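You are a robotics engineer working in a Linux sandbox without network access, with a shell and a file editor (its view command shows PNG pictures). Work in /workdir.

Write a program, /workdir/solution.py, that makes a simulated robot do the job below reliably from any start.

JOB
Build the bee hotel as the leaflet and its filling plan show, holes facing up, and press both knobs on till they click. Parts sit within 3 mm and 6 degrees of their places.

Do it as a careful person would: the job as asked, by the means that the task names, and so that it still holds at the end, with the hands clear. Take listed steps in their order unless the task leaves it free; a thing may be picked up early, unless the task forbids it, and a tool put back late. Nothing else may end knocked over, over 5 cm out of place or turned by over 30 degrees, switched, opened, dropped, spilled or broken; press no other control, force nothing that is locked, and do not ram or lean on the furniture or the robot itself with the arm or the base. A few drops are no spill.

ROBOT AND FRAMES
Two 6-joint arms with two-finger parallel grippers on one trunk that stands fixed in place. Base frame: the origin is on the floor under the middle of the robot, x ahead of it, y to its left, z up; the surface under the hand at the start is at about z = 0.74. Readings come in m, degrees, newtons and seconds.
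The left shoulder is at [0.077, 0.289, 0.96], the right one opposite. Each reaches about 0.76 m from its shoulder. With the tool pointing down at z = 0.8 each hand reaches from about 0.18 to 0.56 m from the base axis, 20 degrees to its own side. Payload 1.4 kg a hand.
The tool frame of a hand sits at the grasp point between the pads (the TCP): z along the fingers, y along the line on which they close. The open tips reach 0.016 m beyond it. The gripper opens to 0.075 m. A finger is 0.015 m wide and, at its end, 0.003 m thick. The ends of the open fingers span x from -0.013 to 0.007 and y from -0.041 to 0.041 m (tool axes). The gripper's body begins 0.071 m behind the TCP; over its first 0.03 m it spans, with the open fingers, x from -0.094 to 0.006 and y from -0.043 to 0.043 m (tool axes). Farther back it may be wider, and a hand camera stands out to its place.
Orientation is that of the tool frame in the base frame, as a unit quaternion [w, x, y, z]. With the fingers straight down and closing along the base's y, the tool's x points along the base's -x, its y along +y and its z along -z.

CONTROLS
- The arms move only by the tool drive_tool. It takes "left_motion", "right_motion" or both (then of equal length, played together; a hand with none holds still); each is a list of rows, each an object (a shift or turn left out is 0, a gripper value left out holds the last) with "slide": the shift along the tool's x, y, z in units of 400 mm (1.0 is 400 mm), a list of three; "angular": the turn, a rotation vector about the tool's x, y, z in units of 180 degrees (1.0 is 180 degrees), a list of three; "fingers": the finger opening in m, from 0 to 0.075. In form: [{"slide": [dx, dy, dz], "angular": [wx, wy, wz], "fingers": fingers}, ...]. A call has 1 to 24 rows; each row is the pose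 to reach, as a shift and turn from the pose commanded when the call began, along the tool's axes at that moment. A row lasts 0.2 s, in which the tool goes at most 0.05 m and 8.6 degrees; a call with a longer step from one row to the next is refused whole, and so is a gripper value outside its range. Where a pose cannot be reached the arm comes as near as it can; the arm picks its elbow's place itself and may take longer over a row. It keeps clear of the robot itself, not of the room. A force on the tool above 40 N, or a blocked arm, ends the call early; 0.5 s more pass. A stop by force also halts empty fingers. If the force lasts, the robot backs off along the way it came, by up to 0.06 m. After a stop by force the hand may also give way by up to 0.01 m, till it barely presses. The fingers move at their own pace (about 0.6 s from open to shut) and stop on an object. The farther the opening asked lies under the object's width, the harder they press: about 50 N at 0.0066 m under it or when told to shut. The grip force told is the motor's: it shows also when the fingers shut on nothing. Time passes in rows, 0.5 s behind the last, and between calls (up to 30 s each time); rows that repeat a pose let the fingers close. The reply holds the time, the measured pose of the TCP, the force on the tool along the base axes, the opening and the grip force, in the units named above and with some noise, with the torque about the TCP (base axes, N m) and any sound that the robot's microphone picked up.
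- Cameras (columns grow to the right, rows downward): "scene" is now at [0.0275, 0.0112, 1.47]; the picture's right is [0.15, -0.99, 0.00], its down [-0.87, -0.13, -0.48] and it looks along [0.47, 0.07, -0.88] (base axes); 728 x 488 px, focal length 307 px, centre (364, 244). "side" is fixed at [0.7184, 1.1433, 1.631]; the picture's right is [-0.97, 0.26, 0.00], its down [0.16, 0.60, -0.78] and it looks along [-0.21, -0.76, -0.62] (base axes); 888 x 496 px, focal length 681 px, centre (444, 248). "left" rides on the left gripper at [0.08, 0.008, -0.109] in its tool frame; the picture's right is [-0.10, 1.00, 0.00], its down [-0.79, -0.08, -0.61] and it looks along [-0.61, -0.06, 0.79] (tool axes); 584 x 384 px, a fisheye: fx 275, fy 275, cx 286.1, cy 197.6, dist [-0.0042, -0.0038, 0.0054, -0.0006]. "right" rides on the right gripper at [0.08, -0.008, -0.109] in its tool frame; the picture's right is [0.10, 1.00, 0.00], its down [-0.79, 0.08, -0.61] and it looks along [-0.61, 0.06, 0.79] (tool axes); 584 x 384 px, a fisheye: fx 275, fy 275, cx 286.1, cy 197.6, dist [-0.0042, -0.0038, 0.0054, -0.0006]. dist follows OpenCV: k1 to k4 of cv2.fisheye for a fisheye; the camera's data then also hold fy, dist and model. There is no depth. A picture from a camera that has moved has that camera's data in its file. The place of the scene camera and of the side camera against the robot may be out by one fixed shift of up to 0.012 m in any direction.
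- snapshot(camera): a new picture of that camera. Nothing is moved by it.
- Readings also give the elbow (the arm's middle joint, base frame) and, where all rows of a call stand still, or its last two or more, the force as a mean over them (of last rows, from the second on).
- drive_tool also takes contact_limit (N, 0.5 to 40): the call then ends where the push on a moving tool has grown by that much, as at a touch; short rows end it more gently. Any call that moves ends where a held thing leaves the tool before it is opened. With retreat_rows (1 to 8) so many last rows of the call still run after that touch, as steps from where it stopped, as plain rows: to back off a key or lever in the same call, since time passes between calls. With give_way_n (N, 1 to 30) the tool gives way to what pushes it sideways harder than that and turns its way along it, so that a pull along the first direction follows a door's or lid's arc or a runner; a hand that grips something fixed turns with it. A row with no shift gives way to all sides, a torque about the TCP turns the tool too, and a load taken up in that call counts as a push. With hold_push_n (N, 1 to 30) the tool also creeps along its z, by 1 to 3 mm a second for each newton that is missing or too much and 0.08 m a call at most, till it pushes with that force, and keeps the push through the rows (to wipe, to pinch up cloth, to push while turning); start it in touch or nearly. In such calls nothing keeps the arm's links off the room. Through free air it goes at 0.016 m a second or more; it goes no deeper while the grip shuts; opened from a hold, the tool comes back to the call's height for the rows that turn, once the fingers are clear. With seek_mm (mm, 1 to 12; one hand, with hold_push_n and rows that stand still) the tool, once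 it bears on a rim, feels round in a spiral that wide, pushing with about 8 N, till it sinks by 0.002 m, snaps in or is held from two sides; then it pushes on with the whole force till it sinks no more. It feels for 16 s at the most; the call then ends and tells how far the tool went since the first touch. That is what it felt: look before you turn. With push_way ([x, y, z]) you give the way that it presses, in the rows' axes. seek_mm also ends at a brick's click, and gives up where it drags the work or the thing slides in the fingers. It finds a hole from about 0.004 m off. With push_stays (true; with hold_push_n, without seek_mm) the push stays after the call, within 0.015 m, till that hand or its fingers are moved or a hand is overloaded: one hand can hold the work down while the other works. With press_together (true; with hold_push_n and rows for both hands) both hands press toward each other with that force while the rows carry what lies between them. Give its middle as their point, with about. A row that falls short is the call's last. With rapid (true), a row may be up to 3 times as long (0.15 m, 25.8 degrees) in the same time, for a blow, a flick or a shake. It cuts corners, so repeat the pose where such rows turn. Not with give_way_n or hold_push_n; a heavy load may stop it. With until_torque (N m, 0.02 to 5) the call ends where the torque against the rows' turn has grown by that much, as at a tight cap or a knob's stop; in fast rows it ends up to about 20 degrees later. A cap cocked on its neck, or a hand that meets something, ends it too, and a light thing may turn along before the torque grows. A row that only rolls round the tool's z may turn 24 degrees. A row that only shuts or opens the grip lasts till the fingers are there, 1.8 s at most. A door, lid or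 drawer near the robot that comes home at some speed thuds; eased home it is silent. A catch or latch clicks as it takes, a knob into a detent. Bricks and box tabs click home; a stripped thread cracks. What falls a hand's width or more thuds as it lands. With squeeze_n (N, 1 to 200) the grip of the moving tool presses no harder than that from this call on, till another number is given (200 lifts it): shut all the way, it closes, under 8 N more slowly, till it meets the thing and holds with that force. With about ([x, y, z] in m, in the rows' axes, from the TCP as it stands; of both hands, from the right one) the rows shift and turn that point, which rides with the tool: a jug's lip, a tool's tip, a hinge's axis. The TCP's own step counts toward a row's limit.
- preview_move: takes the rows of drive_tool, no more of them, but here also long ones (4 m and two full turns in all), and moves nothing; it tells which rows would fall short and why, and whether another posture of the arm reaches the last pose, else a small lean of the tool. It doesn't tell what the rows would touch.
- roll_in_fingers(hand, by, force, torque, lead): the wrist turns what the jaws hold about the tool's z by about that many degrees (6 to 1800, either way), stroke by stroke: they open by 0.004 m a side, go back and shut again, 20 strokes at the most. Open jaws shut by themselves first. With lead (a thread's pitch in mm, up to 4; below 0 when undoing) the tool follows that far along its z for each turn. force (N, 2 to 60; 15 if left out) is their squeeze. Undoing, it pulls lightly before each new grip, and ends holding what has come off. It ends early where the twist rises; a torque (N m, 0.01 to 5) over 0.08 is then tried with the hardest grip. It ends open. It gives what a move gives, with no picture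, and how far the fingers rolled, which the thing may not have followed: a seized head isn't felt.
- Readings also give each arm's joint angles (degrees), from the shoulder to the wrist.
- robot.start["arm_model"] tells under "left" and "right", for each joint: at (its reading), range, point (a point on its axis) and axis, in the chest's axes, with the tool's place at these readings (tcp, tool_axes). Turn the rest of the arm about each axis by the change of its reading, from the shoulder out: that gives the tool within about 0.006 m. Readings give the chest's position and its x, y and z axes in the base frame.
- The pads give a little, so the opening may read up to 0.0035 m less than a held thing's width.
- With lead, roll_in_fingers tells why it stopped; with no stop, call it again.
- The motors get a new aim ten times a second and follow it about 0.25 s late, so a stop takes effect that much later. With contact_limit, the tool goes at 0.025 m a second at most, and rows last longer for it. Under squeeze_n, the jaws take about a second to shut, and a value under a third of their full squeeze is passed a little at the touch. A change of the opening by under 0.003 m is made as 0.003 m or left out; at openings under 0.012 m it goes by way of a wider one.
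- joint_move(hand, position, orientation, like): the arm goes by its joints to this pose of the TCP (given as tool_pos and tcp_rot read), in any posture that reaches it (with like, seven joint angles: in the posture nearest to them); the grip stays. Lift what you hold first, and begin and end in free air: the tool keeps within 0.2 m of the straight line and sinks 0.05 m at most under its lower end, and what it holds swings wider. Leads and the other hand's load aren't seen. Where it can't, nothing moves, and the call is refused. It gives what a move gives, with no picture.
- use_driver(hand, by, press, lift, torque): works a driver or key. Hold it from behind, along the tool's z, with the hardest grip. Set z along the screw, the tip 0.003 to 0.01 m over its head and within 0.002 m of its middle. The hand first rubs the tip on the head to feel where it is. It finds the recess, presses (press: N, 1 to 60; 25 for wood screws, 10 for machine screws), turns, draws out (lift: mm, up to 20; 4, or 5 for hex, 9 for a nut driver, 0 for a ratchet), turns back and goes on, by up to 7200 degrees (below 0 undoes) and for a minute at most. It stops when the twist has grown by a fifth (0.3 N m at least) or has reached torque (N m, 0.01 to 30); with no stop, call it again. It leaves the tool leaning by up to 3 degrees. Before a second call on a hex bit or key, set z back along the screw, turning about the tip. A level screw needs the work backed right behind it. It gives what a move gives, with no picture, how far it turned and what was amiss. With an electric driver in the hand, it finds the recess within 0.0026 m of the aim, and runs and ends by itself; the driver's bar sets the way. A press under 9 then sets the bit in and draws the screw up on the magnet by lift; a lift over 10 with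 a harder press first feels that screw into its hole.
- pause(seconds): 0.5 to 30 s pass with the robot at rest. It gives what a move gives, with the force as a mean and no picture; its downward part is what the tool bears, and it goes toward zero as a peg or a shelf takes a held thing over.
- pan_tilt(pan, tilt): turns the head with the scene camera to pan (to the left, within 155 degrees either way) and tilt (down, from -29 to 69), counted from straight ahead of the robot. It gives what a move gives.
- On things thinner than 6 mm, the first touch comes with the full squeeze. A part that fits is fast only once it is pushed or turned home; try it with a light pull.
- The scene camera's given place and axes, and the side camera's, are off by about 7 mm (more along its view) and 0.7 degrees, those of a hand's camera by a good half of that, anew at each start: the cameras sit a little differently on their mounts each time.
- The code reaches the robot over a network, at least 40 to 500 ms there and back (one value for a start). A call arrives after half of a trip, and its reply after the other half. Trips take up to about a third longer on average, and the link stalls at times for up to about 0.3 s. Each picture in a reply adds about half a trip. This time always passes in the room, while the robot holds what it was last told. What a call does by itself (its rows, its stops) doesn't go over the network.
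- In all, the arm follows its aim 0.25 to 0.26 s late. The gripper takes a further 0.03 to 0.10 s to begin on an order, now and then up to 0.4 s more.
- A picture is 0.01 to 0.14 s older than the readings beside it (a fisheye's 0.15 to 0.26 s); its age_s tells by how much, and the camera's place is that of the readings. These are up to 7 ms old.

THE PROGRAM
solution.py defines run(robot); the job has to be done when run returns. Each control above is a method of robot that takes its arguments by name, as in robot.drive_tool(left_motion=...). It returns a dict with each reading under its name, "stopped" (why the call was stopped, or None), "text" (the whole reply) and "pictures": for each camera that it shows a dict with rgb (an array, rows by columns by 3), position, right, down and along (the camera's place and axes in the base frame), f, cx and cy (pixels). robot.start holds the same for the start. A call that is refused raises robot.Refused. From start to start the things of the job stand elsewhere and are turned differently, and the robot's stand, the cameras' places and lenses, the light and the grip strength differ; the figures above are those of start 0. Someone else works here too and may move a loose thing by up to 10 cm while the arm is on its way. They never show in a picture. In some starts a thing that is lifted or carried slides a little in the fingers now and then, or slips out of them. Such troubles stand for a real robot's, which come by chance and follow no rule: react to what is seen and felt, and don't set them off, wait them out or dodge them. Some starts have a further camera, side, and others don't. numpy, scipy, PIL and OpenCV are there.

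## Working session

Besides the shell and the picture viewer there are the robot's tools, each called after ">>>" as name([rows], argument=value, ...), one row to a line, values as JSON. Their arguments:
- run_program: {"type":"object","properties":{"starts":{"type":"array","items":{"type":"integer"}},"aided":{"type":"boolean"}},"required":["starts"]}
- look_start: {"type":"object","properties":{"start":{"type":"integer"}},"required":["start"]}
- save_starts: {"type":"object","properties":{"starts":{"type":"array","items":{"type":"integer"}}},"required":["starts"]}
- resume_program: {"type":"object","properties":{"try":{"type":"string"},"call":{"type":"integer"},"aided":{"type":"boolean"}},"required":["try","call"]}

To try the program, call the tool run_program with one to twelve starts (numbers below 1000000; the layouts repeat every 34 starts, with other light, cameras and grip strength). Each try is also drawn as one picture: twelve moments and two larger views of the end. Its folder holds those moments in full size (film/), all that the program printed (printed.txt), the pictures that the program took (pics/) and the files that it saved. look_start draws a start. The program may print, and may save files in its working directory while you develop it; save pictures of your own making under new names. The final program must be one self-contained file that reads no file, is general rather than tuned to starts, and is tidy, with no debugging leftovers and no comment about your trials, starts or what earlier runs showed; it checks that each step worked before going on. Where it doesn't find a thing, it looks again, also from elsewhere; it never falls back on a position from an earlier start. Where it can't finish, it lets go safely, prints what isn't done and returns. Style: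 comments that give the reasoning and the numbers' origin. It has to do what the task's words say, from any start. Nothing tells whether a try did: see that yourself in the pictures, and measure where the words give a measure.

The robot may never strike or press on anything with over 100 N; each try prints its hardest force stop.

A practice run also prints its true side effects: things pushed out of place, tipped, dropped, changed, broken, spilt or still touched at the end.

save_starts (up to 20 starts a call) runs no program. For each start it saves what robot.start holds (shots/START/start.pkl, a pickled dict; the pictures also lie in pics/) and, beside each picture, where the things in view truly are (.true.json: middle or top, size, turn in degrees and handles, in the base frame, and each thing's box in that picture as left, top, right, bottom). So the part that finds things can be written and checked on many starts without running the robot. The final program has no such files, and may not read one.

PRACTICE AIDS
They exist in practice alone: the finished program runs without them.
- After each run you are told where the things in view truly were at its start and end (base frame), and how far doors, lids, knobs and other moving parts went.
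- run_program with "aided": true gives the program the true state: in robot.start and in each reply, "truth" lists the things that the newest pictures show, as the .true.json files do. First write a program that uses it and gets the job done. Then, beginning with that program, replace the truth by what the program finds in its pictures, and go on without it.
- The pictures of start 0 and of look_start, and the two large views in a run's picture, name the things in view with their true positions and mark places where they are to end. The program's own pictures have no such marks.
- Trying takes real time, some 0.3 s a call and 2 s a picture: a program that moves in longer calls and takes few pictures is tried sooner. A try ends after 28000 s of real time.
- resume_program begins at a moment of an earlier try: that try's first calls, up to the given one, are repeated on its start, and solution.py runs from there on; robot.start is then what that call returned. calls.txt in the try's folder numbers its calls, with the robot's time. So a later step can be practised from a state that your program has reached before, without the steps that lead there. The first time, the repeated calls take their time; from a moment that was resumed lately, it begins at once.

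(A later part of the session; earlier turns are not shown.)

```bash
cd /workdir && cat src/55_find.py src/57_fallen.py src/60_map.py
```

```text
# ---------------------------------------------------------------------------------------------
# Finding things by their colours.  Light and colour cast differ, so every colour is taken
# against the table's blue, as the logarithms of red / green, green / blue and green.
# ---------------------------------------------------------------------------------------------

COLOURS = {"table": (0, 0, 0), "wood": (0.43, 0.6, 0.3), "dark": (0.55, 0.58, -0.1), "block": (0.52, 0.71, -0.05),
           "clay": (0.9, 0.45, -0.4), "reeds": (0.35, 0.98, 0), "sawn": (0.27, 0.37, 0.55), "log": (0.32, 0.34, 0),
           "green": (-0.3, 0.42, -0.1), "red": (1.17, 0.26, -0.5), "paper": (0.18, 0.22, 0.6),
           "pale face": (0.39, 0.58, 0.55), "dark face": (0.64, 0.79, -0.45), "bark": (0.36, 0.34, -0.3)}
COLOUR_SCATTER = np.float32([0.09, 0.12, 0.6])              # shade changes the brightness most
WORK_AREA = (0.16, 0.78), (-0.7, 0.7)                       # the table, short of the wall behind it


def patch(xs, ys, zs):
    return np.stack(np.meshgrid(xs, ys, zs), -1).reshape(-1, 3) * MM


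def filling_pattern(top, side):
    """For a filling turned so that its x points away from the camera."""
    beside = np.vstack([patch([0], [-35, 35], [10, 45, 85]), patch([-36], [-12, 0, 12], [0]),
                        patch([36], [-12, 0, 12], [85])])
    return [(top, 0.5, np.vstack([around(8) * 15 * MM, around(4) * 7 * MM]) + UP * 85 * MM),
            (side, 0.5, patch([-13], [-12, 0, 12], [4, 18, 32, 46])), (side, -0.3, beside), ("table", 0.2, beside)]


def on_card(across, up):
    return patch([0], across, up) @ turn(1, 30 * DEG).T


def card_pattern(half):
    return [("paper", 0.5, on_card(np.linspace(8 - half, half - 8, 12), [8])),
            ("paper", 0.5, on_card([6 - half, half - 6], np.linspace(20, 280, 10))),
            ("paper", -0.4, on_card([-14 - half, half + 14], np.linspace(20, 280, 10))),
            ("paper", -0.4, patch([-14], np.linspace(-half, half, 12), [0]))]


def board_pattern(name, y=0, z=0):
    return [("wood" if kind_of(name) == "long" else "dark", 1,
             patch([-76, -60, -46, -12, 0, 12, 46, 60, 76], [y], [z + 59]))]


def rack_pattern(dividers):
    tops = [(colour, 1 / len(dividers), points) for name in dividers
            for colour, _, points in board_pattern(name, RACK_SLOTS[name], 6)]
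    return (tops or [("wood", 1, patch([-48, 48], [-78, -43, 0, 43, 78], [23]))]) + [
        ("table", 0.2, patch([-100, 100], [-64, -21, 21, 64], [65]))]


# A pattern lists (colour, weight, points): where a colour should show, or, below 0, should not.
PATTERNS = {
    "leaflet": card_pattern(210),
    "plan": [("green", 0.3, on_card([-30, 0, 30], [215]))] + [(c, 0.7 * w, at) for c, w, at in card_pattern(110)],
    "house": [("green", 0.5, np.array([(159 - 68 * abs(t), 111 * t, 79) for t in np.linspace(-0.95, 0.95, 14)]) * MM),
              ("wood", 0.5, np.vstack([patch([-88, 88, 105], [-60, -20, 20, 60], [68]),
                                       patch([-60, 0, 60], [-89, 89], [68])]))],
    "long": board_pattern("long") + [("wood", -1, patch([-100, 100], [-4, 4], [59]))],
    "short": board_pattern("short") + [("dark", -1, patch([-94, 94], [-4, 4], [59]))],
    "guard": [("green", 1, patch(np.linspace(-114, 114, 14), [0], [12])),
              ("green", -0.5, np.vstack([patch([-135, 135], [-4, 4], [12]), patch([-90, 90], [-24, 24], [12])]))],
    "clay": filling_pattern("clay", "clay"), "reeds": filling_pattern("reeds", "reeds"),
    "log": filling_pattern("sawn", "log"), "block": filling_pattern("block", "block"),
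    "knob": [("red", 1, patch([-4, 4], [-4, 4], [13])), ("red", -1, around(8) * 24 * MM + UP * 13 * MM)],
}


def table_points(step):
    return patch(*[np.arange(a / MM, b / MM, step) for a, b in WORK_AREA], [TABLE / MM])


def facing_away(points, eye):
    return pose(points, turn(2, np.arctan2(points[..., 1] - eye[1], points[..., 0] - eye[0])))


class Colours:
    """How much each pixel of a view looks like each colour.  Poses are in the base frame."""

    def __init__(self, view, camera, before=None):
        self.view, self.camera = view, camera
        # Against an earlier picture from the same place; the grain is worth about 3 levels.
        self.changed = None if before is None else np.linalg.norm(view.image - before.image, axis=2) > 14
        table = self.pixels(table_points(15))
        light = np.log(view.image + 6)                      # the offset tames the grain in the dark
        samples = light[table][view.usable[table]]
        blueness = samples[:, 2] - samples[:, 0]
        light = light - np.median(samples[blueness > np.percentile(blueness, 90) - 0.1], 0)
        self.shades = light @ np.float32([[1, 0, 0], [-1, 1, 1], [0, -1, 0]]) / COLOUR_SCATTER
        self.claimed = np.zeros(view.usable.shape, np.uint8)
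        self.maps = {}

    def pixels(self, points):
        return self.view.index(self.view.project(put(inv(self.camera), points)))

    def map(self, colour):
        if colour not in self.maps:
            off = self.shades - np.float32(COLOURS[colour]) / COLOUR_SCATTER
            self.maps[colour] = np.where(self.view.usable, np.exp(-(off * off).sum(2) / 2), 0.2)
        return self.maps[colour]

    def likeness(self, colour, points):
        """From 0 to 1.  What cannot be seen, or belongs to a thing already found, says little."""
        pixels = self.pixels(points)
        return np.minimum(self.map(colour)[pixels], 1 - 0.65 * self.claimed[pixels])

    def claim(self, shape, T):
        for solid in shape.solids:
            pixels = self.view.project(put(inv(self.camera) @ T, solid.corners))
            cv2.fillConvexPoly(self.claimed, cv2.convexHull(pixels.clip(-2e3, 2e3).round().astype(np.int32)), 1)

    def scores(self, pattern, poses):
        return sum(weight * self.likeness(colour, put(poses, points)).mean(-1) for colour, weight, points in pattern)

    def best(self, pattern, poses):
        """The likeliest of the poses, best first, and their scores.  The first colour sifts them."""
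        colour, _, points = pattern[0]
        first = self.likeness(colour, put(poses, points[::3])).mean(-1)
        poses = poses[np.argsort(-first)[:len(poses) // 12]]
        scores = self.scores(pattern, poses)
        order = np.argsort(-scores)[:1500]
        return poses[order], scores[order]


# ---------------------------------------------------------------------------------------------
# Finding a part that has fallen.  It may lie any way up and on anything, so poses are drawn at
# random and bettered, by how well they cover the part's colour and lie on edges in several views.
# ---------------------------------------------------------------------------------------------

PART_COLOURS = {"long": ["pale face"], "short": ["dark face"], "log": ["bark", "sawn"], "guard": ["green"],
                "knob": ["red"]}


def middle_of(name):
    return UP * SHAPES[kind_of(name)].corners[:, 2].max() / 2


def lowest(name, T):
    return put(T, SHAPES[kind_of(name)].corners)[..., 2].min(-1)


def lies_of(name):
    """A part's poses on a level top: upright, on its side, and upside down."""
    T = pose(R=turn(0, np.array([0, 90, 180]) * DEG)) @ pose(-middle_of(name))
    return pose(-lowest(name, T)[:, None] * UP) @ T


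@functools.lru_cache(None)
def skin_of(kind):
    """Points spread evenly over a shape's surface, and its normals there."""
    shape, random = SHAPES[kind], np.random.default_rng(0)
    hulls = [ConvexHull(solid.corners) for solid in shape.solids]
    triangles = np.vstack([hull.points[hull.simplices] for hull in hulls])
    areas = np.linalg.norm(np.cross(*np.swapaxes(np.diff(triangles, axis=1), 0, 1)), axis=1)
    chosen = np.searchsorted(np.cumsum(areas), (np.arange(160) + 0.5) / 160 * areas.sum())
    points = (random.dirichlet((1, 1, 1), 160)[:, None] @ triangles[chosen])[:, 0]
    normals = np.vstack([hull.equations[:, :3] for hull in hulls])[chosen]
    bare = distances(shape.planes, points + MM * normals).min(1) > 0
    return points[bare], normals[bare]


class Clues:
    """What one view tells of a fallen part.  Each pixel speaks for it (1) or against it (-1); one
    of a known thing says little, since that thing may hide the part or share its colour."""

    def __init__(self, colours, name):
        self.view, self.back, self.kind = colours.view, inv(colours.camera), kind_of(name)
        likeness = np.max([colours.map(colour) for colour in PART_COLOURS.get(self.kind, [self.kind])], 0)
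        votes = np.clip(4 * likeness ** (2 if self.kind in ("long", "short") else 1) - 1, -1, 1)   # woods are much alike
        if colours.changed is None:
            votes, self.new = np.where(colours.claimed, np.clip(votes, -0.25, 0.1), votes), 1
        else:
            votes = np.where(colours.changed, votes, np.where(colours.claimed, -0.25, np.minimum(votes, 0)))
            self.new = cv2.dilate(colours.changed.astype(np.float32), np.ones((3, 3)))
        self.votes = cv2.GaussianBlur(votes.astype(np.float32), (0, 0), 1)

    def votes_at(self, points):
        return self.votes[self.view.index(self.view.project(put(self.back, points)))]

    def score(self, poses, blur):
        view, T = self.view, (self.back @ poses).astype(np.float32)
        eye = inv(T)[:, None, :3, 3]
        points, normals = skin_of(self.kind)
        shown = 4 * np.maximum((unit(eye - points) * normals).sum(-1), 0)      # a body shows a quarter of its skin
        cover = (shown * self.votes[view.index(view.project(put(T, points)))]).mean(-1)
        edges = SHAPES[self.kind].edges
        points, along, a, b = np.swapaxes(edges[::1 + len(edges) // 100], 0, 1)
        shown = np.maximum(((eye - points) * a).sum(-1), ((eye - points) * b).sum(-1)) > 0
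        pixels = view.project(put(T, points))
        du, dv = np.moveaxis(view.project(put(T, points + MM * along)) - pixels, -1, 0)
        way = np.round(np.arctan2(du, -dv) / (np.pi / 8)).astype(int) % 8
        return cover + 3 * (shown * (view.edge_field(blur) * self.new)[(way, *view.index(pixels))]).mean(-1)


def unlike(name, poses, scores, count):
    """The best few of the poses, leaving out those that are much like a better one."""
    long_way = poses[:, :3, :1] * poses[:, None, :3, 0] * (SYMMETRY[kind_of(name)] == 2)
    marks = np.c_[put(poses, middle_of(name)[None])[:, 0] / (20 * MM), poses[:, :3, 2] / 0.4, long_way.reshape(-1, 9) / 0.4]
    chosen, left = [], np.argsort(-scores)
    while len(left) and len(chosen) < count:
        chosen.append(left[0])
        left = left[np.linalg.norm(marks[left] - marks[left[0]], axis=1) > 1]
    return poses[chosen], scores[chosen]


def fallen_poses(name, clues, bodies, flat, random):
    """The likeliest poses, best first: flat on the table, or else anyhow and anywhere above it."""
    count, middle = 20000, middle_of(name)
    starts = pose(R=turn(2, random.uniform(0, 2 * np.pi, count))) @ random.choice(lies_of(name), count, p=(0.1, 0.8, 0.1))
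    heights = TABLE + put(starts, middle[None])[:, 0, 2]
    if not flat:
        tilts = random.normal(size=(2, count)) * [[60 * DEG], [20 * DEG]]
        starts, heights = starts @ pose(R=turn(0, tilts[0]) @ turn(1, tilts[1])), TABLE + random.uniform(0.01, 0.14, count)
    places = np.repeat(table_points(4), 3, 0)
    places[:, 2] = random.choice(heights, len(places))
    chances = np.maximum(np.mean([clue.votes_at(places) for clue in clues], 0), 0) ** 2 + 1e-9
    middles = random.choice(places, count, p=chances / chances.sum())
    poses = pose(np.c_[middles[:, :2], heights if flat else middles[:, 2]], starts[:, :3, :3]) @ pose(-middle)
    skin = skin_of(kind_of(name))[0][::6]

    def rated(poses, blur):
        sunk = np.maximum(-clearance(bodies, put(poses, skin)) / MM - 2, 0)
        return np.mean([clue.score(poses, blur) for clue in clues], 0) - 0.04 * sunk

    poses, _ = unlike(name, poses, np.concatenate([rated(some, 3) for some in np.split(poses, 10)]), 40)
    freedom = np.array([MM, MM, MM, DEG, DEG, DEG]) * (1 - flat * np.array([0, 0, 1, 1, 1, 0]))
    for size in (10, 8, 6, 5, 4, 3, 2, 1.5):
        steps = motion(random.normal(size=(60, 6)) * freedom * size * np.linspace(0, 1, 60)[:, None] ** 0.5)
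        about = pose(put(poses, middle[None]))
        tries = about @ steps @ inv(about) @ poses[:, None]
        scores = rated(tries.reshape(-1, 4, 4), 3 if size > 5 else 2 if size > 2 else 1).reshape(len(poses), -1)
        poses, scores = tries[np.arange(len(poses)), scores.argmax(1)], scores.max(1)
    return unlike(name, poses, scores, 8)


# ---------------------------------------------------------------------------------------------
# The map: where the arms, the cameras and the things truly are.  Every picture ties a camera to
# a thing, so one Kalman filter over all of them both finds the things and calibrates the arms.
# ---------------------------------------------------------------------------------------------

# The joints' zeros are off anew at each start: most at the wrist, which gives the task's
# "2 to 6 degrees" at the fingertips.
ZERO_DOUBT = np.array([0.8, 0.8, 0.8, 1.8, 1.8, 1.8]) * DEG


class Map:
    """A tree of poses.  Its roots are the base frame (None) and the two hands."""

    def __init__(self):
        self.parent, self.local, self.slot = {}, {}, {}
        self.cov = np.zeros((0, 0))
        self.angles, self.zero = {}, {}
        for hand in SIDE:
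            self.angles[hand], self.zero[hand] = np.zeros(6), np.zeros(6)
            self.allot(hand, np.diag(ZERO_DOUBT ** 2))

    def allot(self, name, doubt):
        if name not in self.slot:
            self.slot[name] = slice(len(self.cov), len(self.cov) + 6)
            self.cov = np.pad(self.cov, (0, 6))
        slot = self.slot[name]
        self.cov[slot] = self.cov[:, slot] = 0
        self.cov[slot, slot] = doubt

    def add(self, name, parent, T, doubt):
        """Enters a pose in its parent's frame, forgetting whatever was known of it."""
        self.parent[name], self.local[name] = parent, T
        self.allot(name, doubt)

    def loosen(self, name, doubt):
        self.cov[self.slot[name], self.slot[name]] += doubt

    def arm_moved(self, hand, angles):
        """The gears' play takes a new seat whenever a joint stirs, and flex grows with the way."""
        way = abs(angles - self.angles[hand])
        self.loosen(hand, np.diag((0.08 * DEG) ** 2 * (np.minimum(way / (0.5 * DEG), 1) + way / (25 * DEG))))
        self.angles[hand] = angles

    def pose(self, name):
        if name is None:
            return np.eye(4)
        if name in SIDE:
            return forward(name, self.angles[name] + self.zero[name])
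        return self.pose(self.parent[name]) @ self.local[name]

    def sway(self, name):
        """How the errors of all entries move this one, in the base frame."""
        sway = np.zeros((6, len(self.cov)))
        while name is not None and name not in SIDE:
            sway[:, self.slot[name]] = adjoint(self.pose(name))
            name = self.parent[name]
        if name is not None:
            sway[:, self.slot[name]] = joint_motions(name, self.angles[name] + self.zero[name])
        return sway

    def between(self, origin, name):
        """A pose as seen from the origin, and how the errors move it along its own axes."""
        T = self.pose(name)
        return inv(self.pose(origin)) @ T, adjoint(inv(T)) @ (self.sway(name) - self.sway(origin))

    def expect(self, origin, name):
        T, sway = self.between(origin, name)
        return T, sway @ self.cov @ sway.T

    def expect_at(self, origin, T):
        """The same for a pose that is given in the base frame."""
        sway = adjoint(inv(T)) @ self.sway(origin)
        return inv(self.pose(origin)) @ T, sway @ self.cov @ sway.T

    def hang(self, name, parent):
        """Gives an entry a new parent, as when it is gripped or let go, without moving it."""
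        T, sway = self.between(parent, name)
        change = np.eye(len(self.cov))
        change[self.slot[name]] = sway
        self.parent[name], self.local[name], self.cov = parent, T, change @ self.cov @ change.T

    def learn(self, origin, name, T, weight, pull=np.zeros(6)):
        """Takes in a measure of a pose, as normal equations (weight, pull) about T."""
        expected, sway = self.between(origin, name)
        gain = self.cov @ sway.T @ np.linalg.inv(np.eye(6) + weight @ sway @ self.cov @ sway.T)
        step = gain @ (weight @ motion_of(inv(expected) @ T) + pull)
        self.cov = self.cov - gain @ weight @ sway @ self.cov
        self.cov = (self.cov + self.cov.T) / 2
        for entry, slot in self.slot.items():
            if entry in SIDE:
                self.zero[entry] = self.zero[entry] + step[slot]
            else:
                self.local[entry] = self.local[entry] @ motion(step[slot])
```

```bash
cd /workdir && cat src/65_eyes.py src/70_arm.py src/80_plan.py
```

```text
# ---------------------------------------------------------------------------------------------
# Looking: keeps the map true to what the cameras show.
# ---------------------------------------------------------------------------------------------

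# Large things come first, since they hide the small ones and share their colours.
KIT = ["leaflet", "plan", "house", "rack", *RACK_SLOTS, "guard", "clay", "reeds 1", "reeds 2", "reeds 3",
       "log 1", "log 2", "block 1", "block 2", "block 3", "knob 1", "knob 2"]
SYMMETRY = {"long": 2, "short": 2, "guard": 2, "block": 4, "clay": 4, "log": 24, "reeds": 24, "knob": 24}
GOOD_MATCH = 0.55                               # true fits reach 0.7 to 0.95, false ones about 0.3
SLOT_PLAY = spread((3, 0.8, 0.3), (1.5, 0.2, 0.5))          # of a board in the rack


def is_small(name):
    return SYMMETRY.get(kind_of(name), 1) > 2


def is_upright(T):
    return T[2, 2] > np.cos(8 * DEG)


def on_table(name, shift, yaw, T=np.eye(4)):
    """The doubt, in millimetres and degrees, of a thing at T that can only slide on a level top."""
    back = adjoint(pose(R=T[:3, :3].T))
    spins_unseen = SYMMETRY.get(kind_of(name)) == 24 and abs(T[2, 2]) > 0.9
    return back @ spread((shift, shift, 0.4), (0.2, 0.2, 0.2 if spins_unseen else yaw)) @ back.T


def best_fit(view, shape, expected, doubt, screens):
    """A square seen askew fits badly in many ways, so a doubtful yaw is tried in three steps."""
    if doubt[5, 5] < (15 * DEG) ** 2:
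        return Fit(view, shape, expected, doubt, screens)
    narrower = np.diag([1, 1, 1, 1, 1, 10 * DEG / np.sqrt(doubt[5, 5])])
    return max((Fit(view, shape, expected @ pose(R=turn(2, yaw * DEG)), narrower @ doubt @ narrower, screens)
                for yaw in (0, 30, -30)), key=lambda fit: fit.match)


class Eyes:
    def __init__(self, robot, world):
        self.robot, self.world, self.arms = robot, world, {}
        self.known, self.seen_close, self.once_lost = ["robot"], set(), set()
        self.before = None                      # the scene camera's first view since a part was set down
        self.random = np.random.default_rng(0)
        world.add("robot", None, np.eye(4), spread(0, 0))
        for hand in SIDE:                       # the mounts' errors are twice as large along the view
            world.add(hand + " camera", hand, MOUNT[hand], spread((4, 4, 8), 0.45))

    def picture(self, camera):
        picture = self.robot.snapshot(camera=camera)["pictures"][camera]
        view = View(picture, camera + " camera")
        if view.camera not in self.world.slot:
            self.world.add(view.camera, None, camera_pose(picture), spread((10, 10, 15), 0.9))
        note_state(self)  #dbg
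        return view

    def forget(self, name):
        if name in self.known:
            self.known.remove(name)
            self.once_lost.add(name)

    def held_by(self, holder):
        return tuple(name for name in self.known if self.world.parent[name] == holder)

    def shape(self, name):
        parts = IN_RACK if name == "rack" and name not in self.known else {
            part: self.world.local[part] for part in self.held_by(name)}
        own = SHAPES[kind_of(name)]
        return Group([(own, np.eye(4))] + [(SHAPES[kind_of(part)], T) for part, T in parts.items()]) if parts else own

    def bodies(self, without=()):
        return [(SHAPES[kind_of(name)], self.world.pose(name)) for name in self.known if name not in without]

    def screens(self, view, without):
        back = inv(self.world.pose(view.camera))
        grippers = [(gripper_shape(round(arm.width, 3))[0], arm.tool) for arm in self.arms.values()]
        return [(shape, back @ T, 1.5 * MM) for shape, T in self.bodies(without) + grippers]

    def take_in(self, view, name, fit):
        """No shape is modelled perfectly: a fit is held no truer than 0.6 % of its distance."""
        ray = np.r_[inv(fit.pose)[:3, 3], 0, 0, 0]
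        blur = spread(0.15, 0.2) + 0.006 ** 2 * np.outer(ray, ray)
        soften = np.linalg.inv(np.eye(6) + fit.weight @ blur)
        self.world.learn(view.camera, name, fit.pose, soften @ fit.weight, soften @ fit.pull)

    def fit(self, view, name, leeway):
        expected, doubt = self.world.expect(view.camera, name)
        return best_fit(view, self.shape(name), expected, 2 * doubt + leeway + spread(0.7, 0.4),
                        self.screens(view, (name, *self.held_by(name))))

    def measure(self, view, name, *leeways):
        """Looks for a thing where it is expected, and allowing for each of the leeways in which it
        may have shifted.  A shift is believed only if it fits clearly better."""
        best, best_leeway = self.fit(view, name, 0), 0
        for leeway in leeways:
            if best.match < 0.85:
                fit = self.fit(view, name, leeway)
                if fit.match > best.match + 0.06:
                    best, best_leeway = fit, leeway
        note_fit(self, view, name, best, best_leeway)  #dbg
        if best.match < GOOD_MATCH:
            return False
        self.world.loosen(name, best_leeway)
        self.take_in(view, name, best)
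        self.seen_close.add(name)
        return True

    def measure_fingers(self, view, hand):
        """The fingers' outlines tell how the camera truly sits on its mount."""
        expected, doubt = self.world.expect(view.camera, hand)
        fit = Fit(view, gripper_shape(round(self.arms[hand].width, 4))[1], expected, doubt + spread(0.5, 0.3))
        note_fit(self, view, hand, fit, 0)  #dbg
        if fit.match >= GOOD_MATCH:
            self.take_in(view, hand, fit)

    def measure_around(self, view):
        """Refines the things near a hand that only the scene camera has seen so far."""
        places = {name: self.world.between(view.camera, name)[0] for name in self.known[1:]}
        for name in sorted(places, key=lambda name: np.linalg.norm(places[name][:3, 3])):
            T = places[name]
            in_view = view.usable[view.index(view.project(T[:3, 3]))] and np.linalg.norm(T[:3, 3]) < 0.42
            if in_view and name not in (*self.seen_close, "leaflet", "plan") and not self.world.parent[name]:
                self.measure(view, name)

    def pattern(self, name):
        if name == "rack":
            return rack_pattern(self.held_by(name) if name in self.known else RACK_SLOTS)
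        return PATTERNS[kind_of(name)]

    def still_there(self, view, colours, name):
        T = self.world.pose(name)
        if is_upright(T):
            T = facing_away(T[:3, 3], colours.camera[:3, 3]) if is_small(name) else T
            if colours.scores(self.pattern(name), pose(patch([-5, 0, 5], [-5, 0, 5], [0])) @ T).max() < 0.4:
                return False
        return self.fit(view, name, spread(2, 1)).match > 0.5

    def find(self, view, colours, name, doubtful):
        """Searches the whole table for a thing: by colour first, then by the edges of the best few."""
        if is_small(name):
            poses = facing_away(table_points(5), colours.camera[:3, 3])
        else:
            poses = pose(table_points(12)[:, None], turn(2, np.arange(0, 360, 10) * DEG)).reshape(-1, 4, 4)
        poses, scores = colours.best(self.pattern(name), poses)
        without = {*doubtful, *(part for holder in doubtful for part in self.held_by(holder))}
        middles = poses[:, None, :3, 3] + 16 * MM * UP
        free = (clearance(self.bodies(without), middles) > (6 if kind_of(name) == "knob" else 14) * MM) & (scores > 0.25)
        shape = self.shape(name)
        doubt = on_table(name, 6, 25 if is_small(name) else 4)
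        least = 0.75 if name in self.once_lost else GOOD_MATCH     # a lying part can pass for 0.6 of an upright one
        best, best_merit = None, 0
        while free.any() and scores[free][0] + 0.6 > best_merit + 0.1:
            T, score = poses[free][0], scores[free][0]
            expected, camera_doubt = self.world.expect_at(view.camera, T)
            fit = best_fit(view, shape, expected, doubt + np.diag(np.diag(camera_doubt) * [0, 0, 1, 1, 1, 0]),
                           self.screens(view, without))
            if fit.match > least and score + 0.6 * fit.match > best_merit:
                best, best_merit = (T, fit), score + 0.6 * fit.match
            free &= np.linalg.norm(poses[:, :3, 3] - T[:3, 3], axis=1) > 25 * MM
        if best is None:
            return False
        T, fit = best
        seen = self.world.pose(view.camera) @ fit.pose
        self.world.add(name, None, pose(T[:3, 3], turn(2, yaw_of(seen))), on_table(name, 100, 30))
        self.take_in(view, name, fit)
        self.seen_close.discard(name)
        note_fit(self, view, name, fit, best_merit)  #dbg
        if name == "rack" and name not in self.known:
            for divider, T in IN_RACK.items():
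                self.world.add(divider, name, T, SLOT_PLAY)
                self.known.append(divider)
        if name not in self.known:
            self.known.append(name)
        return True

    def find_in_rack(self, view, name):
        """A board that slips from the fingers may fall back into a slot."""
        if name not in RACK_SLOTS or "rack" not in self.known:
            return False
        taken = [self.world.local[board][1, 3] for board in self.held_by("rack")]
        for T in sorted(IN_RACK.values(), key=lambda T: abs(T - IN_RACK[name]).max()):
            self.world.add(name, "rack", T, 4 * SLOT_PLAY)
            if all(abs(T[1, 3] - y) > 20 * MM for y in taken) and self.fit(view, name, 0).match > 0.7:
                self.known.append(name)
                return True
        return False

    def places_to_search(self, name, scene):
        """Where the scene camera has a part fallen, and where it was last known."""
        poses, _ = fallen_poses(name, [Clues(scene, name)], self.bodies(), False, self.random)
        return put(poses[0], middle_of(name)), self.world.pose(name)[:3, 3]

    def find_fallen(self, name, scene, close):
        """Takes the colours of the scene camera's view and of a hand's."""
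        clues, screens = [Clues(scene, name), Clues(close, name)], self.screens(close.view, ())
        found = []
        for flat in (True, False):
            for T, score in zip(*fallen_poses(name, clues, self.bodies(), flat, self.random)):
                doubt = on_table(name, 4, 6, T) if flat else spread(4, 5)
                expected, camera_doubt = self.world.expect_at(close.view.camera, T)
                fit = Fit(close.view, SHAPES[kind_of(name)], expected, doubt + camera_doubt, screens)
                if fit.match > GOOD_MATCH and score > 0.2:  # six freedoms fit better than three by about 0.15
                    found.append((score + fit.match + 0.25 * flat, T, doubt, fit))
        if found:
            merit, T, doubt, fit = max(found, key=lambda entry: entry[0])
            note_fit(self, close.view, name, fit, 0); note("fallen", part=name, merit=merit * 100, flat=doubt[2, 2] != 16e-6, at=put(T, middle_of(name)) / MM, z=T[:3, 2])  #dbg
            self.world.add(name, None, T, doubt)
            self.take_in(close.view, name, fit)
            self.measure(scene.view, name)
            self.known.append(name)
            self.check_ends(close.view, name)

    def check_ends(self, view, name):
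        """A filling's outline is the same either way up, and a knob's nearly, but only one end has
        holes.  False if the map had the ends mixed up, which is then put right."""
        T, middle, knob = self.world.between(view.camera, name)[0], middle_of(name), kind_of(name) == "knob"
        facing = unit(inv(T)[:3, 3] - middle)[2]
        if not is_small(name) or abs(facing) < 0.4:
            return True
        disc = np.vstack([around(24) * radius for radius in (0.1, 0.4, 0.6, 0.8, 1)]) * (7 if knob else 16) * MM
        points = disc + 2 * middle * (facing > 0)
        points = points[view.shows(T, points, self.screens(view, (name,)))]
        if len(points) < 0.7 * len(disc):
            return True
        dark, bright = np.percentile(view.image[view.index(view.project(put(T, points)))].sum(1), (6, 75))
        note("ends", part=name, facing=facing * 100, ratio=dark / bright * 100)  #dbg
        if (dark < 0.65 * bright) == ((facing > 0) != knob):
            return True
        T = self.world.pose(name) @ pose(2 * middle, turn(0, np.pi))
        self.world.add(name, None, T, on_table(name, 2, 2, T) + spread(1, 1))
        return False

    def survey(self, camera):
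        """Looks for all that is not on the map.  The scene camera, which has the whole table in
        view while the arms are parked, also checks that the rest is still where it was."""
        view = self.picture(camera)
        colours = Colours(view, self.world.pose(view.camera), self.before if camera == "scene" else None)
        if camera == "scene":
            self.before = self.before or view
        else:
            colours.claim(gripper_shape(0.075)[0], self.world.pose(camera))
        doubtful = [name for name in KIT if name not in self.known or (
            camera == "scene" and not self.world.parent[name] and not self.still_there(view, colours, name))]
        for name in KIT:
            if name not in doubtful and self.world.parent[name] not in doubtful:
                colours.claim(SHAPES[kind_of(name)], self.world.pose(name))
        for name in list(doubtful):
            if (name in self.held_by("rack") or name not in self.known and self.find_in_rack(view, name)
                    or self.find(view, colours, name, doubtful)):
                doubtful.remove(name)
                colours.camera = self.world.pose(view.camera)
                for part in (name, *self.held_by(name)):
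                    colours.claim(SHAPES[kind_of(part)], self.world.pose(part))
        if doubtful: note("missing", text=str(doubtful))  #dbg
        return colours


# ---------------------------------------------------------------------------------------------
# Driving an arm.  Its joints are springs with friction, so each is told to go as much farther as
# friction and load will hold it back.  Moves are planned in the joints and end slowly, since a
# joint that arrives fast coasts on by a few millimetres.
# ---------------------------------------------------------------------------------------------

STIFFNESS = np.array([80, 80, 80, 10, 10, 10])              # N m per radian, from pressing on the table
# From the lag of the readings behind the commands.  The second and third rows are for each metre
# of lever that the hand has on the joint.
FRICTION = np.array([0.25, 0.05, 0.38, 0.46, 0.42, 0.32]) * DEG
LOADED_FRICTION = np.array([0, 1.94, 0, 1.02, 0, 0]) * DEG
SAG = np.array([0, 0.52, 0, 0.88, 0, 0]) * DEG
BACKLASH = np.array([0.14, 0, 0, 0, 0, 0]) * DEG            # gravity keeps the other gears seated
ROW_SHIFT, ROW_TURN = 0.036, 6 * DEG                        # short of a row's limits, to leave room for the lead
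FAST, STEADY, SLOW, CREEP = 1.0, 0.45, 0.1, 0.05            # top speeds, in such rows


class Setback(Exception):
    """A step did not work out; the robot gets clear, looks afresh and goes on from what it sees."""


def strides(hand, way):
    """The length of each step of a way in the joints, in full rows."""
    tools = forward(hand, way)
    turns = Rotation.from_matrix(tools[1:, :3, :3] @ np.swapaxes(tools[:-1, :3, :3], 1, 2)).magnitude()
    turns = np.maximum(turns, abs(np.diff(way, axis=0)).max(1))
    shifts = np.linalg.norm(np.diff(tools[:, :3, 3], axis=0), axis=1)
    return np.maximum(shifts / ROW_SHIFT, turns / ROW_TURN) + 1e-6


def paced(length, top):
    """Fractions of a way (its length in full rows) after each row: gentle off, gentler in."""
    count = 2
    while True:
        k = np.minimum(np.arange(count), 20)
        steps = np.minimum(top, np.minimum(0.08 * 1.8 ** k, 0.02 * 1.55 ** k[::-1]))
        if steps.sum() >= length:
            return np.cumsum(steps) / steps.sum()
        count += 1


class Arm:
    def __init__(self, robot, hand, world):
        self.robot, self.hand, self.world = robot, hand, world
        self.motors, self.seat, self.sounds = None, np.zeros(6), ""
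        self.read(robot.start)
        self.aim, self.goal = self.motors, self.angles      # what the robot was told; where that should lead
        self.lean = np.zeros(6)                             # the way each joint last slid, from -1 to 1
        self.trim = np.zeros(6)                             # what the lead proved to lack in this posture
        self.weight, self.push = 0.0, 0.0                   # newtons borne, and pressed down with
        self.opening = min(self.width, 0.075)

    def read(self, reply):
        w, x, y, z = reply[self.hand + "_tcp_rot"]
        motors = inverse(self.hand, pose(reply[self.hand + "_tool_pos"], Rotation.from_quat([x, y, z, w]).as_matrix()))
        if self.motors is not None:
            self.seat = np.clip(self.seat + motors - self.motors, -BACKLASH, BACKLASH)
        self.motors, self.angles, self.reply = motors, motors - self.seat, reply
        self.width = reply[self.hand + "_width"]
        self.sounds += str(reply.get("heard") or "")
        self.world.arm_moved(self.hand, self.angles)

    @property
    def tool(self):
        return self.world.pose(self.hand)

    def angles_for(self, T):
        """The readings at which the tool truly is at T, or as near as the joints' ranges allow."""
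        return np.clip(inverse(self.hand, T, 11 * DEG) - self.world.zero[self.hand], Q_LOW - DEG, Q_HIGH + DEG)

    def lead(self, q, push):
        """How far ahead the joints are aimed: against friction, and to bear the load or to press."""
        lever = levers(self.hand, q, forward(self.hand, q)[:3, 3])[2]
        friction = FRICTION + BACKLASH + LOADED_FRICTION * abs(lever)
        return friction * self.lean + (SAG + (self.weight - push) / STIFFNESS) * lever + self.trim

    def follow(self, way, top=FAST, opening=None, touching=False):
        """Goes through the angles in way: from the reading, or, when touching, from the last goal."""
        if not touching:
            self.trim = np.zeros(6)
        way = np.vstack([self.goal if touching else self.angles, way])
        lengths = np.r_[0, np.cumsum(strides(self.hand, way))]
        marks = paced(lengths[-1], top) * lengths[-1]
        aims, self.goal = [self.aim], way[0]
        for q in np.transpose([np.interp(marks, lengths, joint) for joint in way.T]):
            self.lean = np.clip(self.lean + (q - self.goal) / (0.05 * DEG), -1, 1)
            aim, self.goal = q + self.lead(q, self.push), q
            # Where a joint turns back its lead changes sides, and the row may grow too long.
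            rows = 1 + int(strides(self.hand, np.array([aims[-1], aim]))[0] / 1.3)
            aims.extend(np.linspace(aims[-1], aim, rows + 1)[1:])
        self.send(aims[1:], opening)

    def press(self, push):
        """Changes the downward push by two newtons a row, and holds it for a moment."""
        pushes = np.linspace(self.push, push, 2 + int(abs(push - self.push) / 2))[1:]
        self.push = push
        self.send([self.goal + self.lead(self.goal, push) for push in (*pushes, push, push)])

    def send(self, aims, opening=None):
        self.opening = self.opening if opening is None else opening
        for first in range(0, len(aims), 24):
            some = aims[first:first + 24]
            steps = [motion_of(T) for T in inv(forward(self.hand, self.aim)) @ forward(self.hand, np.array(some))]
            rows = [{"slide": (step[:3] / 0.4).tolist(), "angular": (step[3:] / np.pi).tolist(),
                     "fingers": float(self.opening)} for step in steps]
            try:
                self.read(self.robot.drive_tool(**{self.hand + "_motion": rows}))
                trouble = self.reply["stopped"] or ("out of reach" if "out of reach" in self.reply["text"] else "")
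            except self.robot.Refused as refusal:
                trouble = str(refusal)
            self.aim = some[-1]
            if trouble:
                note("SHORT", text=trouble[:90] + str(self.reply.get(self.hand + " hand fell short", "")), _text=self.reply["text"])  #dbg
                self.aim, self.goal, self.lean, self.push = self.motors, self.angles, np.zeros(6), 0.0
                if not self.reply["stopped"]:               # a stop makes the reading the command by itself
                    self.synchronise()
                raise Setback(f"the {self.hand} arm's move was cut short ({trouble.split(';')[0]})")

    def grip(self, opening):
        self.send([self.aim] * 3, opening)

    def synchronise(self):
        """Rows count from the last command, which only a move by the joints sets outright."""
        T = forward(self.hand, self.aim)
        x, y, z, w = Rotation.from_matrix(T[:3, :3]).as_quat().tolist()
        with contextlib.suppress(self.robot.Refused):       # the aim is then off by the lead, till next time
            self.read(self.robot.joint_move(hand=self.hand, position=T[:3, 3].tolist(), orientation=[w, x, y, z],
                                            like=self.reply[self.hand + "_joint angles"]))


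# ---------------------------------------------------------------------------------------------
# Planning grips.  A grip is the tool's pose in the part's frame.  Its pitch and hand must serve
# both where the part is taken and where it goes; its yaw may differ by the part's symmetry.
# ---------------------------------------------------------------------------------------------

SAFE_HEIGHT = TABLE + 150 * MM                  # clears the knobs on their pegs by a centimetre
PITCHES = np.array([-15, -5, 5, 15, 24, 32, 40, 48, 57]) * DEG
TURNING_PITCHES = np.array([-48, -40, -32, -22, 0, 22, 32, 40, 48]) * DEG      # over a part that lies on its side
PAD = np.array([-1, 0, 7]) * MM                 # the middle of the pads' ends
TIPS = np.array([[-3, 0, 16], [7, 0, 16]]) * MM

# For each kind: its width, the fingertips' height on it, and its weight in newtons.  The heights
# keep the tips 3 to 5 mm over what lies below them: the house's rim, the guard's bar, the table.
GRIPPING = {"long": (12 * MM, 38 * MM, 0.7), "short": (12 * MM, 38 * MM, 0.7), "guard": (14.2 * MM, 16 * MM, 0.7),
            "block": (44 * MM, 65 * MM, 1.0), "clay": (44 * MM, 65 * MM, 2.0), "log": (44 * MM, 65 * MM, 0.8),
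            "reeds": (43 * MM, 65 * MM, 0.4), "knob": (24 * MM, 3 * MM, 0.1)}
# For turning a part over: how far up it the pads go when they come from its top or from its bottom.
# A board that lies flat is taken by the tab between its notches.
TURNING = {"long": (47, 47), "short": (13, 13), "knob": (15, 8), **dict.fromkeys(("block", "clay", "log", "reeds"), (67, 18))}
TAB = 43.6 * MM
# Between a pad and the part: as the fingers come down on it (less where room is short), and leave it.
WIDE_GAP, NARROW_GAP, LEAVE_GAP = 9 * MM, 4.5 * MM, 2.5 * MM


def symmetries(name):
    count = SYMMETRY[kind_of(name)]
    return pose(R=turn(2, np.arange(count) * 2 * np.pi / count))


class Grips:
    """The tool's poses in a part's frame, by pitch and by yaw, and how well each pitch suits."""

    def __init__(self, kind, tools, width, liking):
        self.poses, self.width, self.liking = symmetries(kind) @ tools[:, None], width, liking


def tips_at(height, R):
    """Tool poses with the pads over the origin and the lower edge of the tips at this height."""
    return pose(np.c_[-(R @ PAD)[:, :2], height - (R @ TIPS.T)[:, 2].min(-1)], R)


@functools.lru_cache(None)
def upright_grips(kind):
    width, height, _ = GRIPPING[kind]
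    return Grips(kind, tips_at(height, tool_turned(0, PITCHES)), width, -0.03 * abs(PITCHES / DEG - 15))


@functools.lru_cache(None)
def turning_grips(kind):
    """The fingers come down aslant on a lying part, so that they are as much aslant once it stands."""
    lie, pitches = lies_of(kind)[1], np.tile(TURNING_PITCHES, 2)
    R = tool_turned(np.repeat([90, -90], len(TURNING_PITCHES)) * DEG, pitches)
    from_top = np.round(-R[:, :, 2] @ lie[:3, 2], 3)
    pads = put(lie, np.interp(np.sign(from_top), (-1, 1), TURNING[kind][::-1])[:, None] * MM * UP)
    tools = pose(pads * [1, 1, 0]) @ tips_at(max(pads[0, 2] - 11 * MM, 3 * MM), R)
    return Grips(kind, inv(lie) @ tools, TAB if SYMMETRY[kind] == 2 else GRIPPING[kind][0],
                 -0.05 * abs(abs(pitches) / DEG - 40))


def hand_balls(opening):
    """The hand as balls in the tool's frame: the camera, the wrist, the body and the fingers' edges."""
    balls = [(80, 0, -110, 27), (52, 0, -125, 20), (22, 0, -135, 22), (-44, 0, -160, 36)]
    balls += [(x, y, z, 18) for x in (-78, -45, -12) for y in (-27, 0, 27) for z in (-89, -125)]
    for z, back, out in ((3, -14, 4.6), (-5, -21, 6), (-14, -29, 7.6), (-30, -44, 14), (-46, -58, 21), (-62, -72, 28)):
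        balls += [(x, s * (opening / 2 / MM + out), z, 0) for x in np.linspace(back, 7, 3) for s in (1, -1)]
    balls = np.array(balls) * MM
    return balls[:, :3], balls[:, 3]


def fingertips(opening):
    """The ends of the fingers, which are meant to come within 3 mm of things."""
    return np.array([(x, s * (opening / 2 / MM + out), z) for s in (1, -1)
                     for x, out, z in ((-3, 2.3, 16), (7, 2.3, 16), (-14, 4.6, 3), (7, 4.6, 3), (-21, 6, -5))]) * MM


@functools.lru_cache(None)
def part_points(kind):
    """Points round the underside and the top of a part: what may strike as it is carried."""
    corners = SHAPES[kind].corners
    rim = corners[ConvexHull(corners[:, :2]).vertices] * [1, 1, 0]
    rim = np.vstack([np.linspace(a, b, 1 + int(np.linalg.norm(b - a) / (35 * MM)), endpoint=False)
                     for a, b in zip(rim, np.roll(rim, 1, 0))])
    return np.vstack([rim, rim + 2 * middle_of(kind)])


def hand_clearance(bodies, tools, opening):
    points, radii = hand_balls(opening)
    return clearance(bodies, put(tools, points), radii)


def backed_off(tools, distance):
    return pose(-tools[..., :3, 2] * np.asarray(distance)[..., None]) @ tools


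def way_out(tools, count=10):
    """Back along the fingers, in even steps, till their tips are at the safe height."""
    distance = np.maximum(SAFE_HEIGHT + 17 * MM - tools[..., 2, 3], 0.04) / -tools[..., 2, 2]
    return backed_off(tools[..., None, :, :], distance[..., None] * np.linspace(0, 1, count))


def way_up(tools, bottom, count=10):
    """Straight up, till the underside of the held part is at the safe height."""
    return pose(np.linspace(0, SAFE_HEIGHT - bottom, count)[:, None] * UP) @ tools[..., None, :, :]


def joint_merit(takes, leaves):
    """A grip is as good as its worse end; the better end settles ties."""
    return np.minimum(takes, leaves) + 0.1 * (takes + leaves)


def route(hand, start, end, bodies, load):
    """A way in the joints between two high poses that does not sag, drawn in if it must be."""
    best, best_room = None, -np.inf
    for drawn in (0, 0.08, 0.16):
        way = np.linspace(start, end, 30)
        tools = forward(hand, way)
        arc = np.sin(np.linspace(0, np.pi, 30))
        tools[:, 2, 3] = np.maximum(tools[:, 2, 3], np.linspace(*tools[[0, -1], 2, 3], 30)) + arc * drawn / 4
        tools[:, :2, 3] -= (arc * drawn)[:, None] * unit(tools[:, :2, 3] - arm_base(hand)[:2])
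        way[1:-1] = nearest_angles(hand, tools[1:-1])
        tools = forward(hand, way[3:-3])
        room = min(hand_clearance(bodies, tools, 0.06).min(), clearance(bodies, put(tools, load)).min())
        if room > best_room:
            best, best_room = way, room
        if room > 7 * MM:
            break
    return best
```

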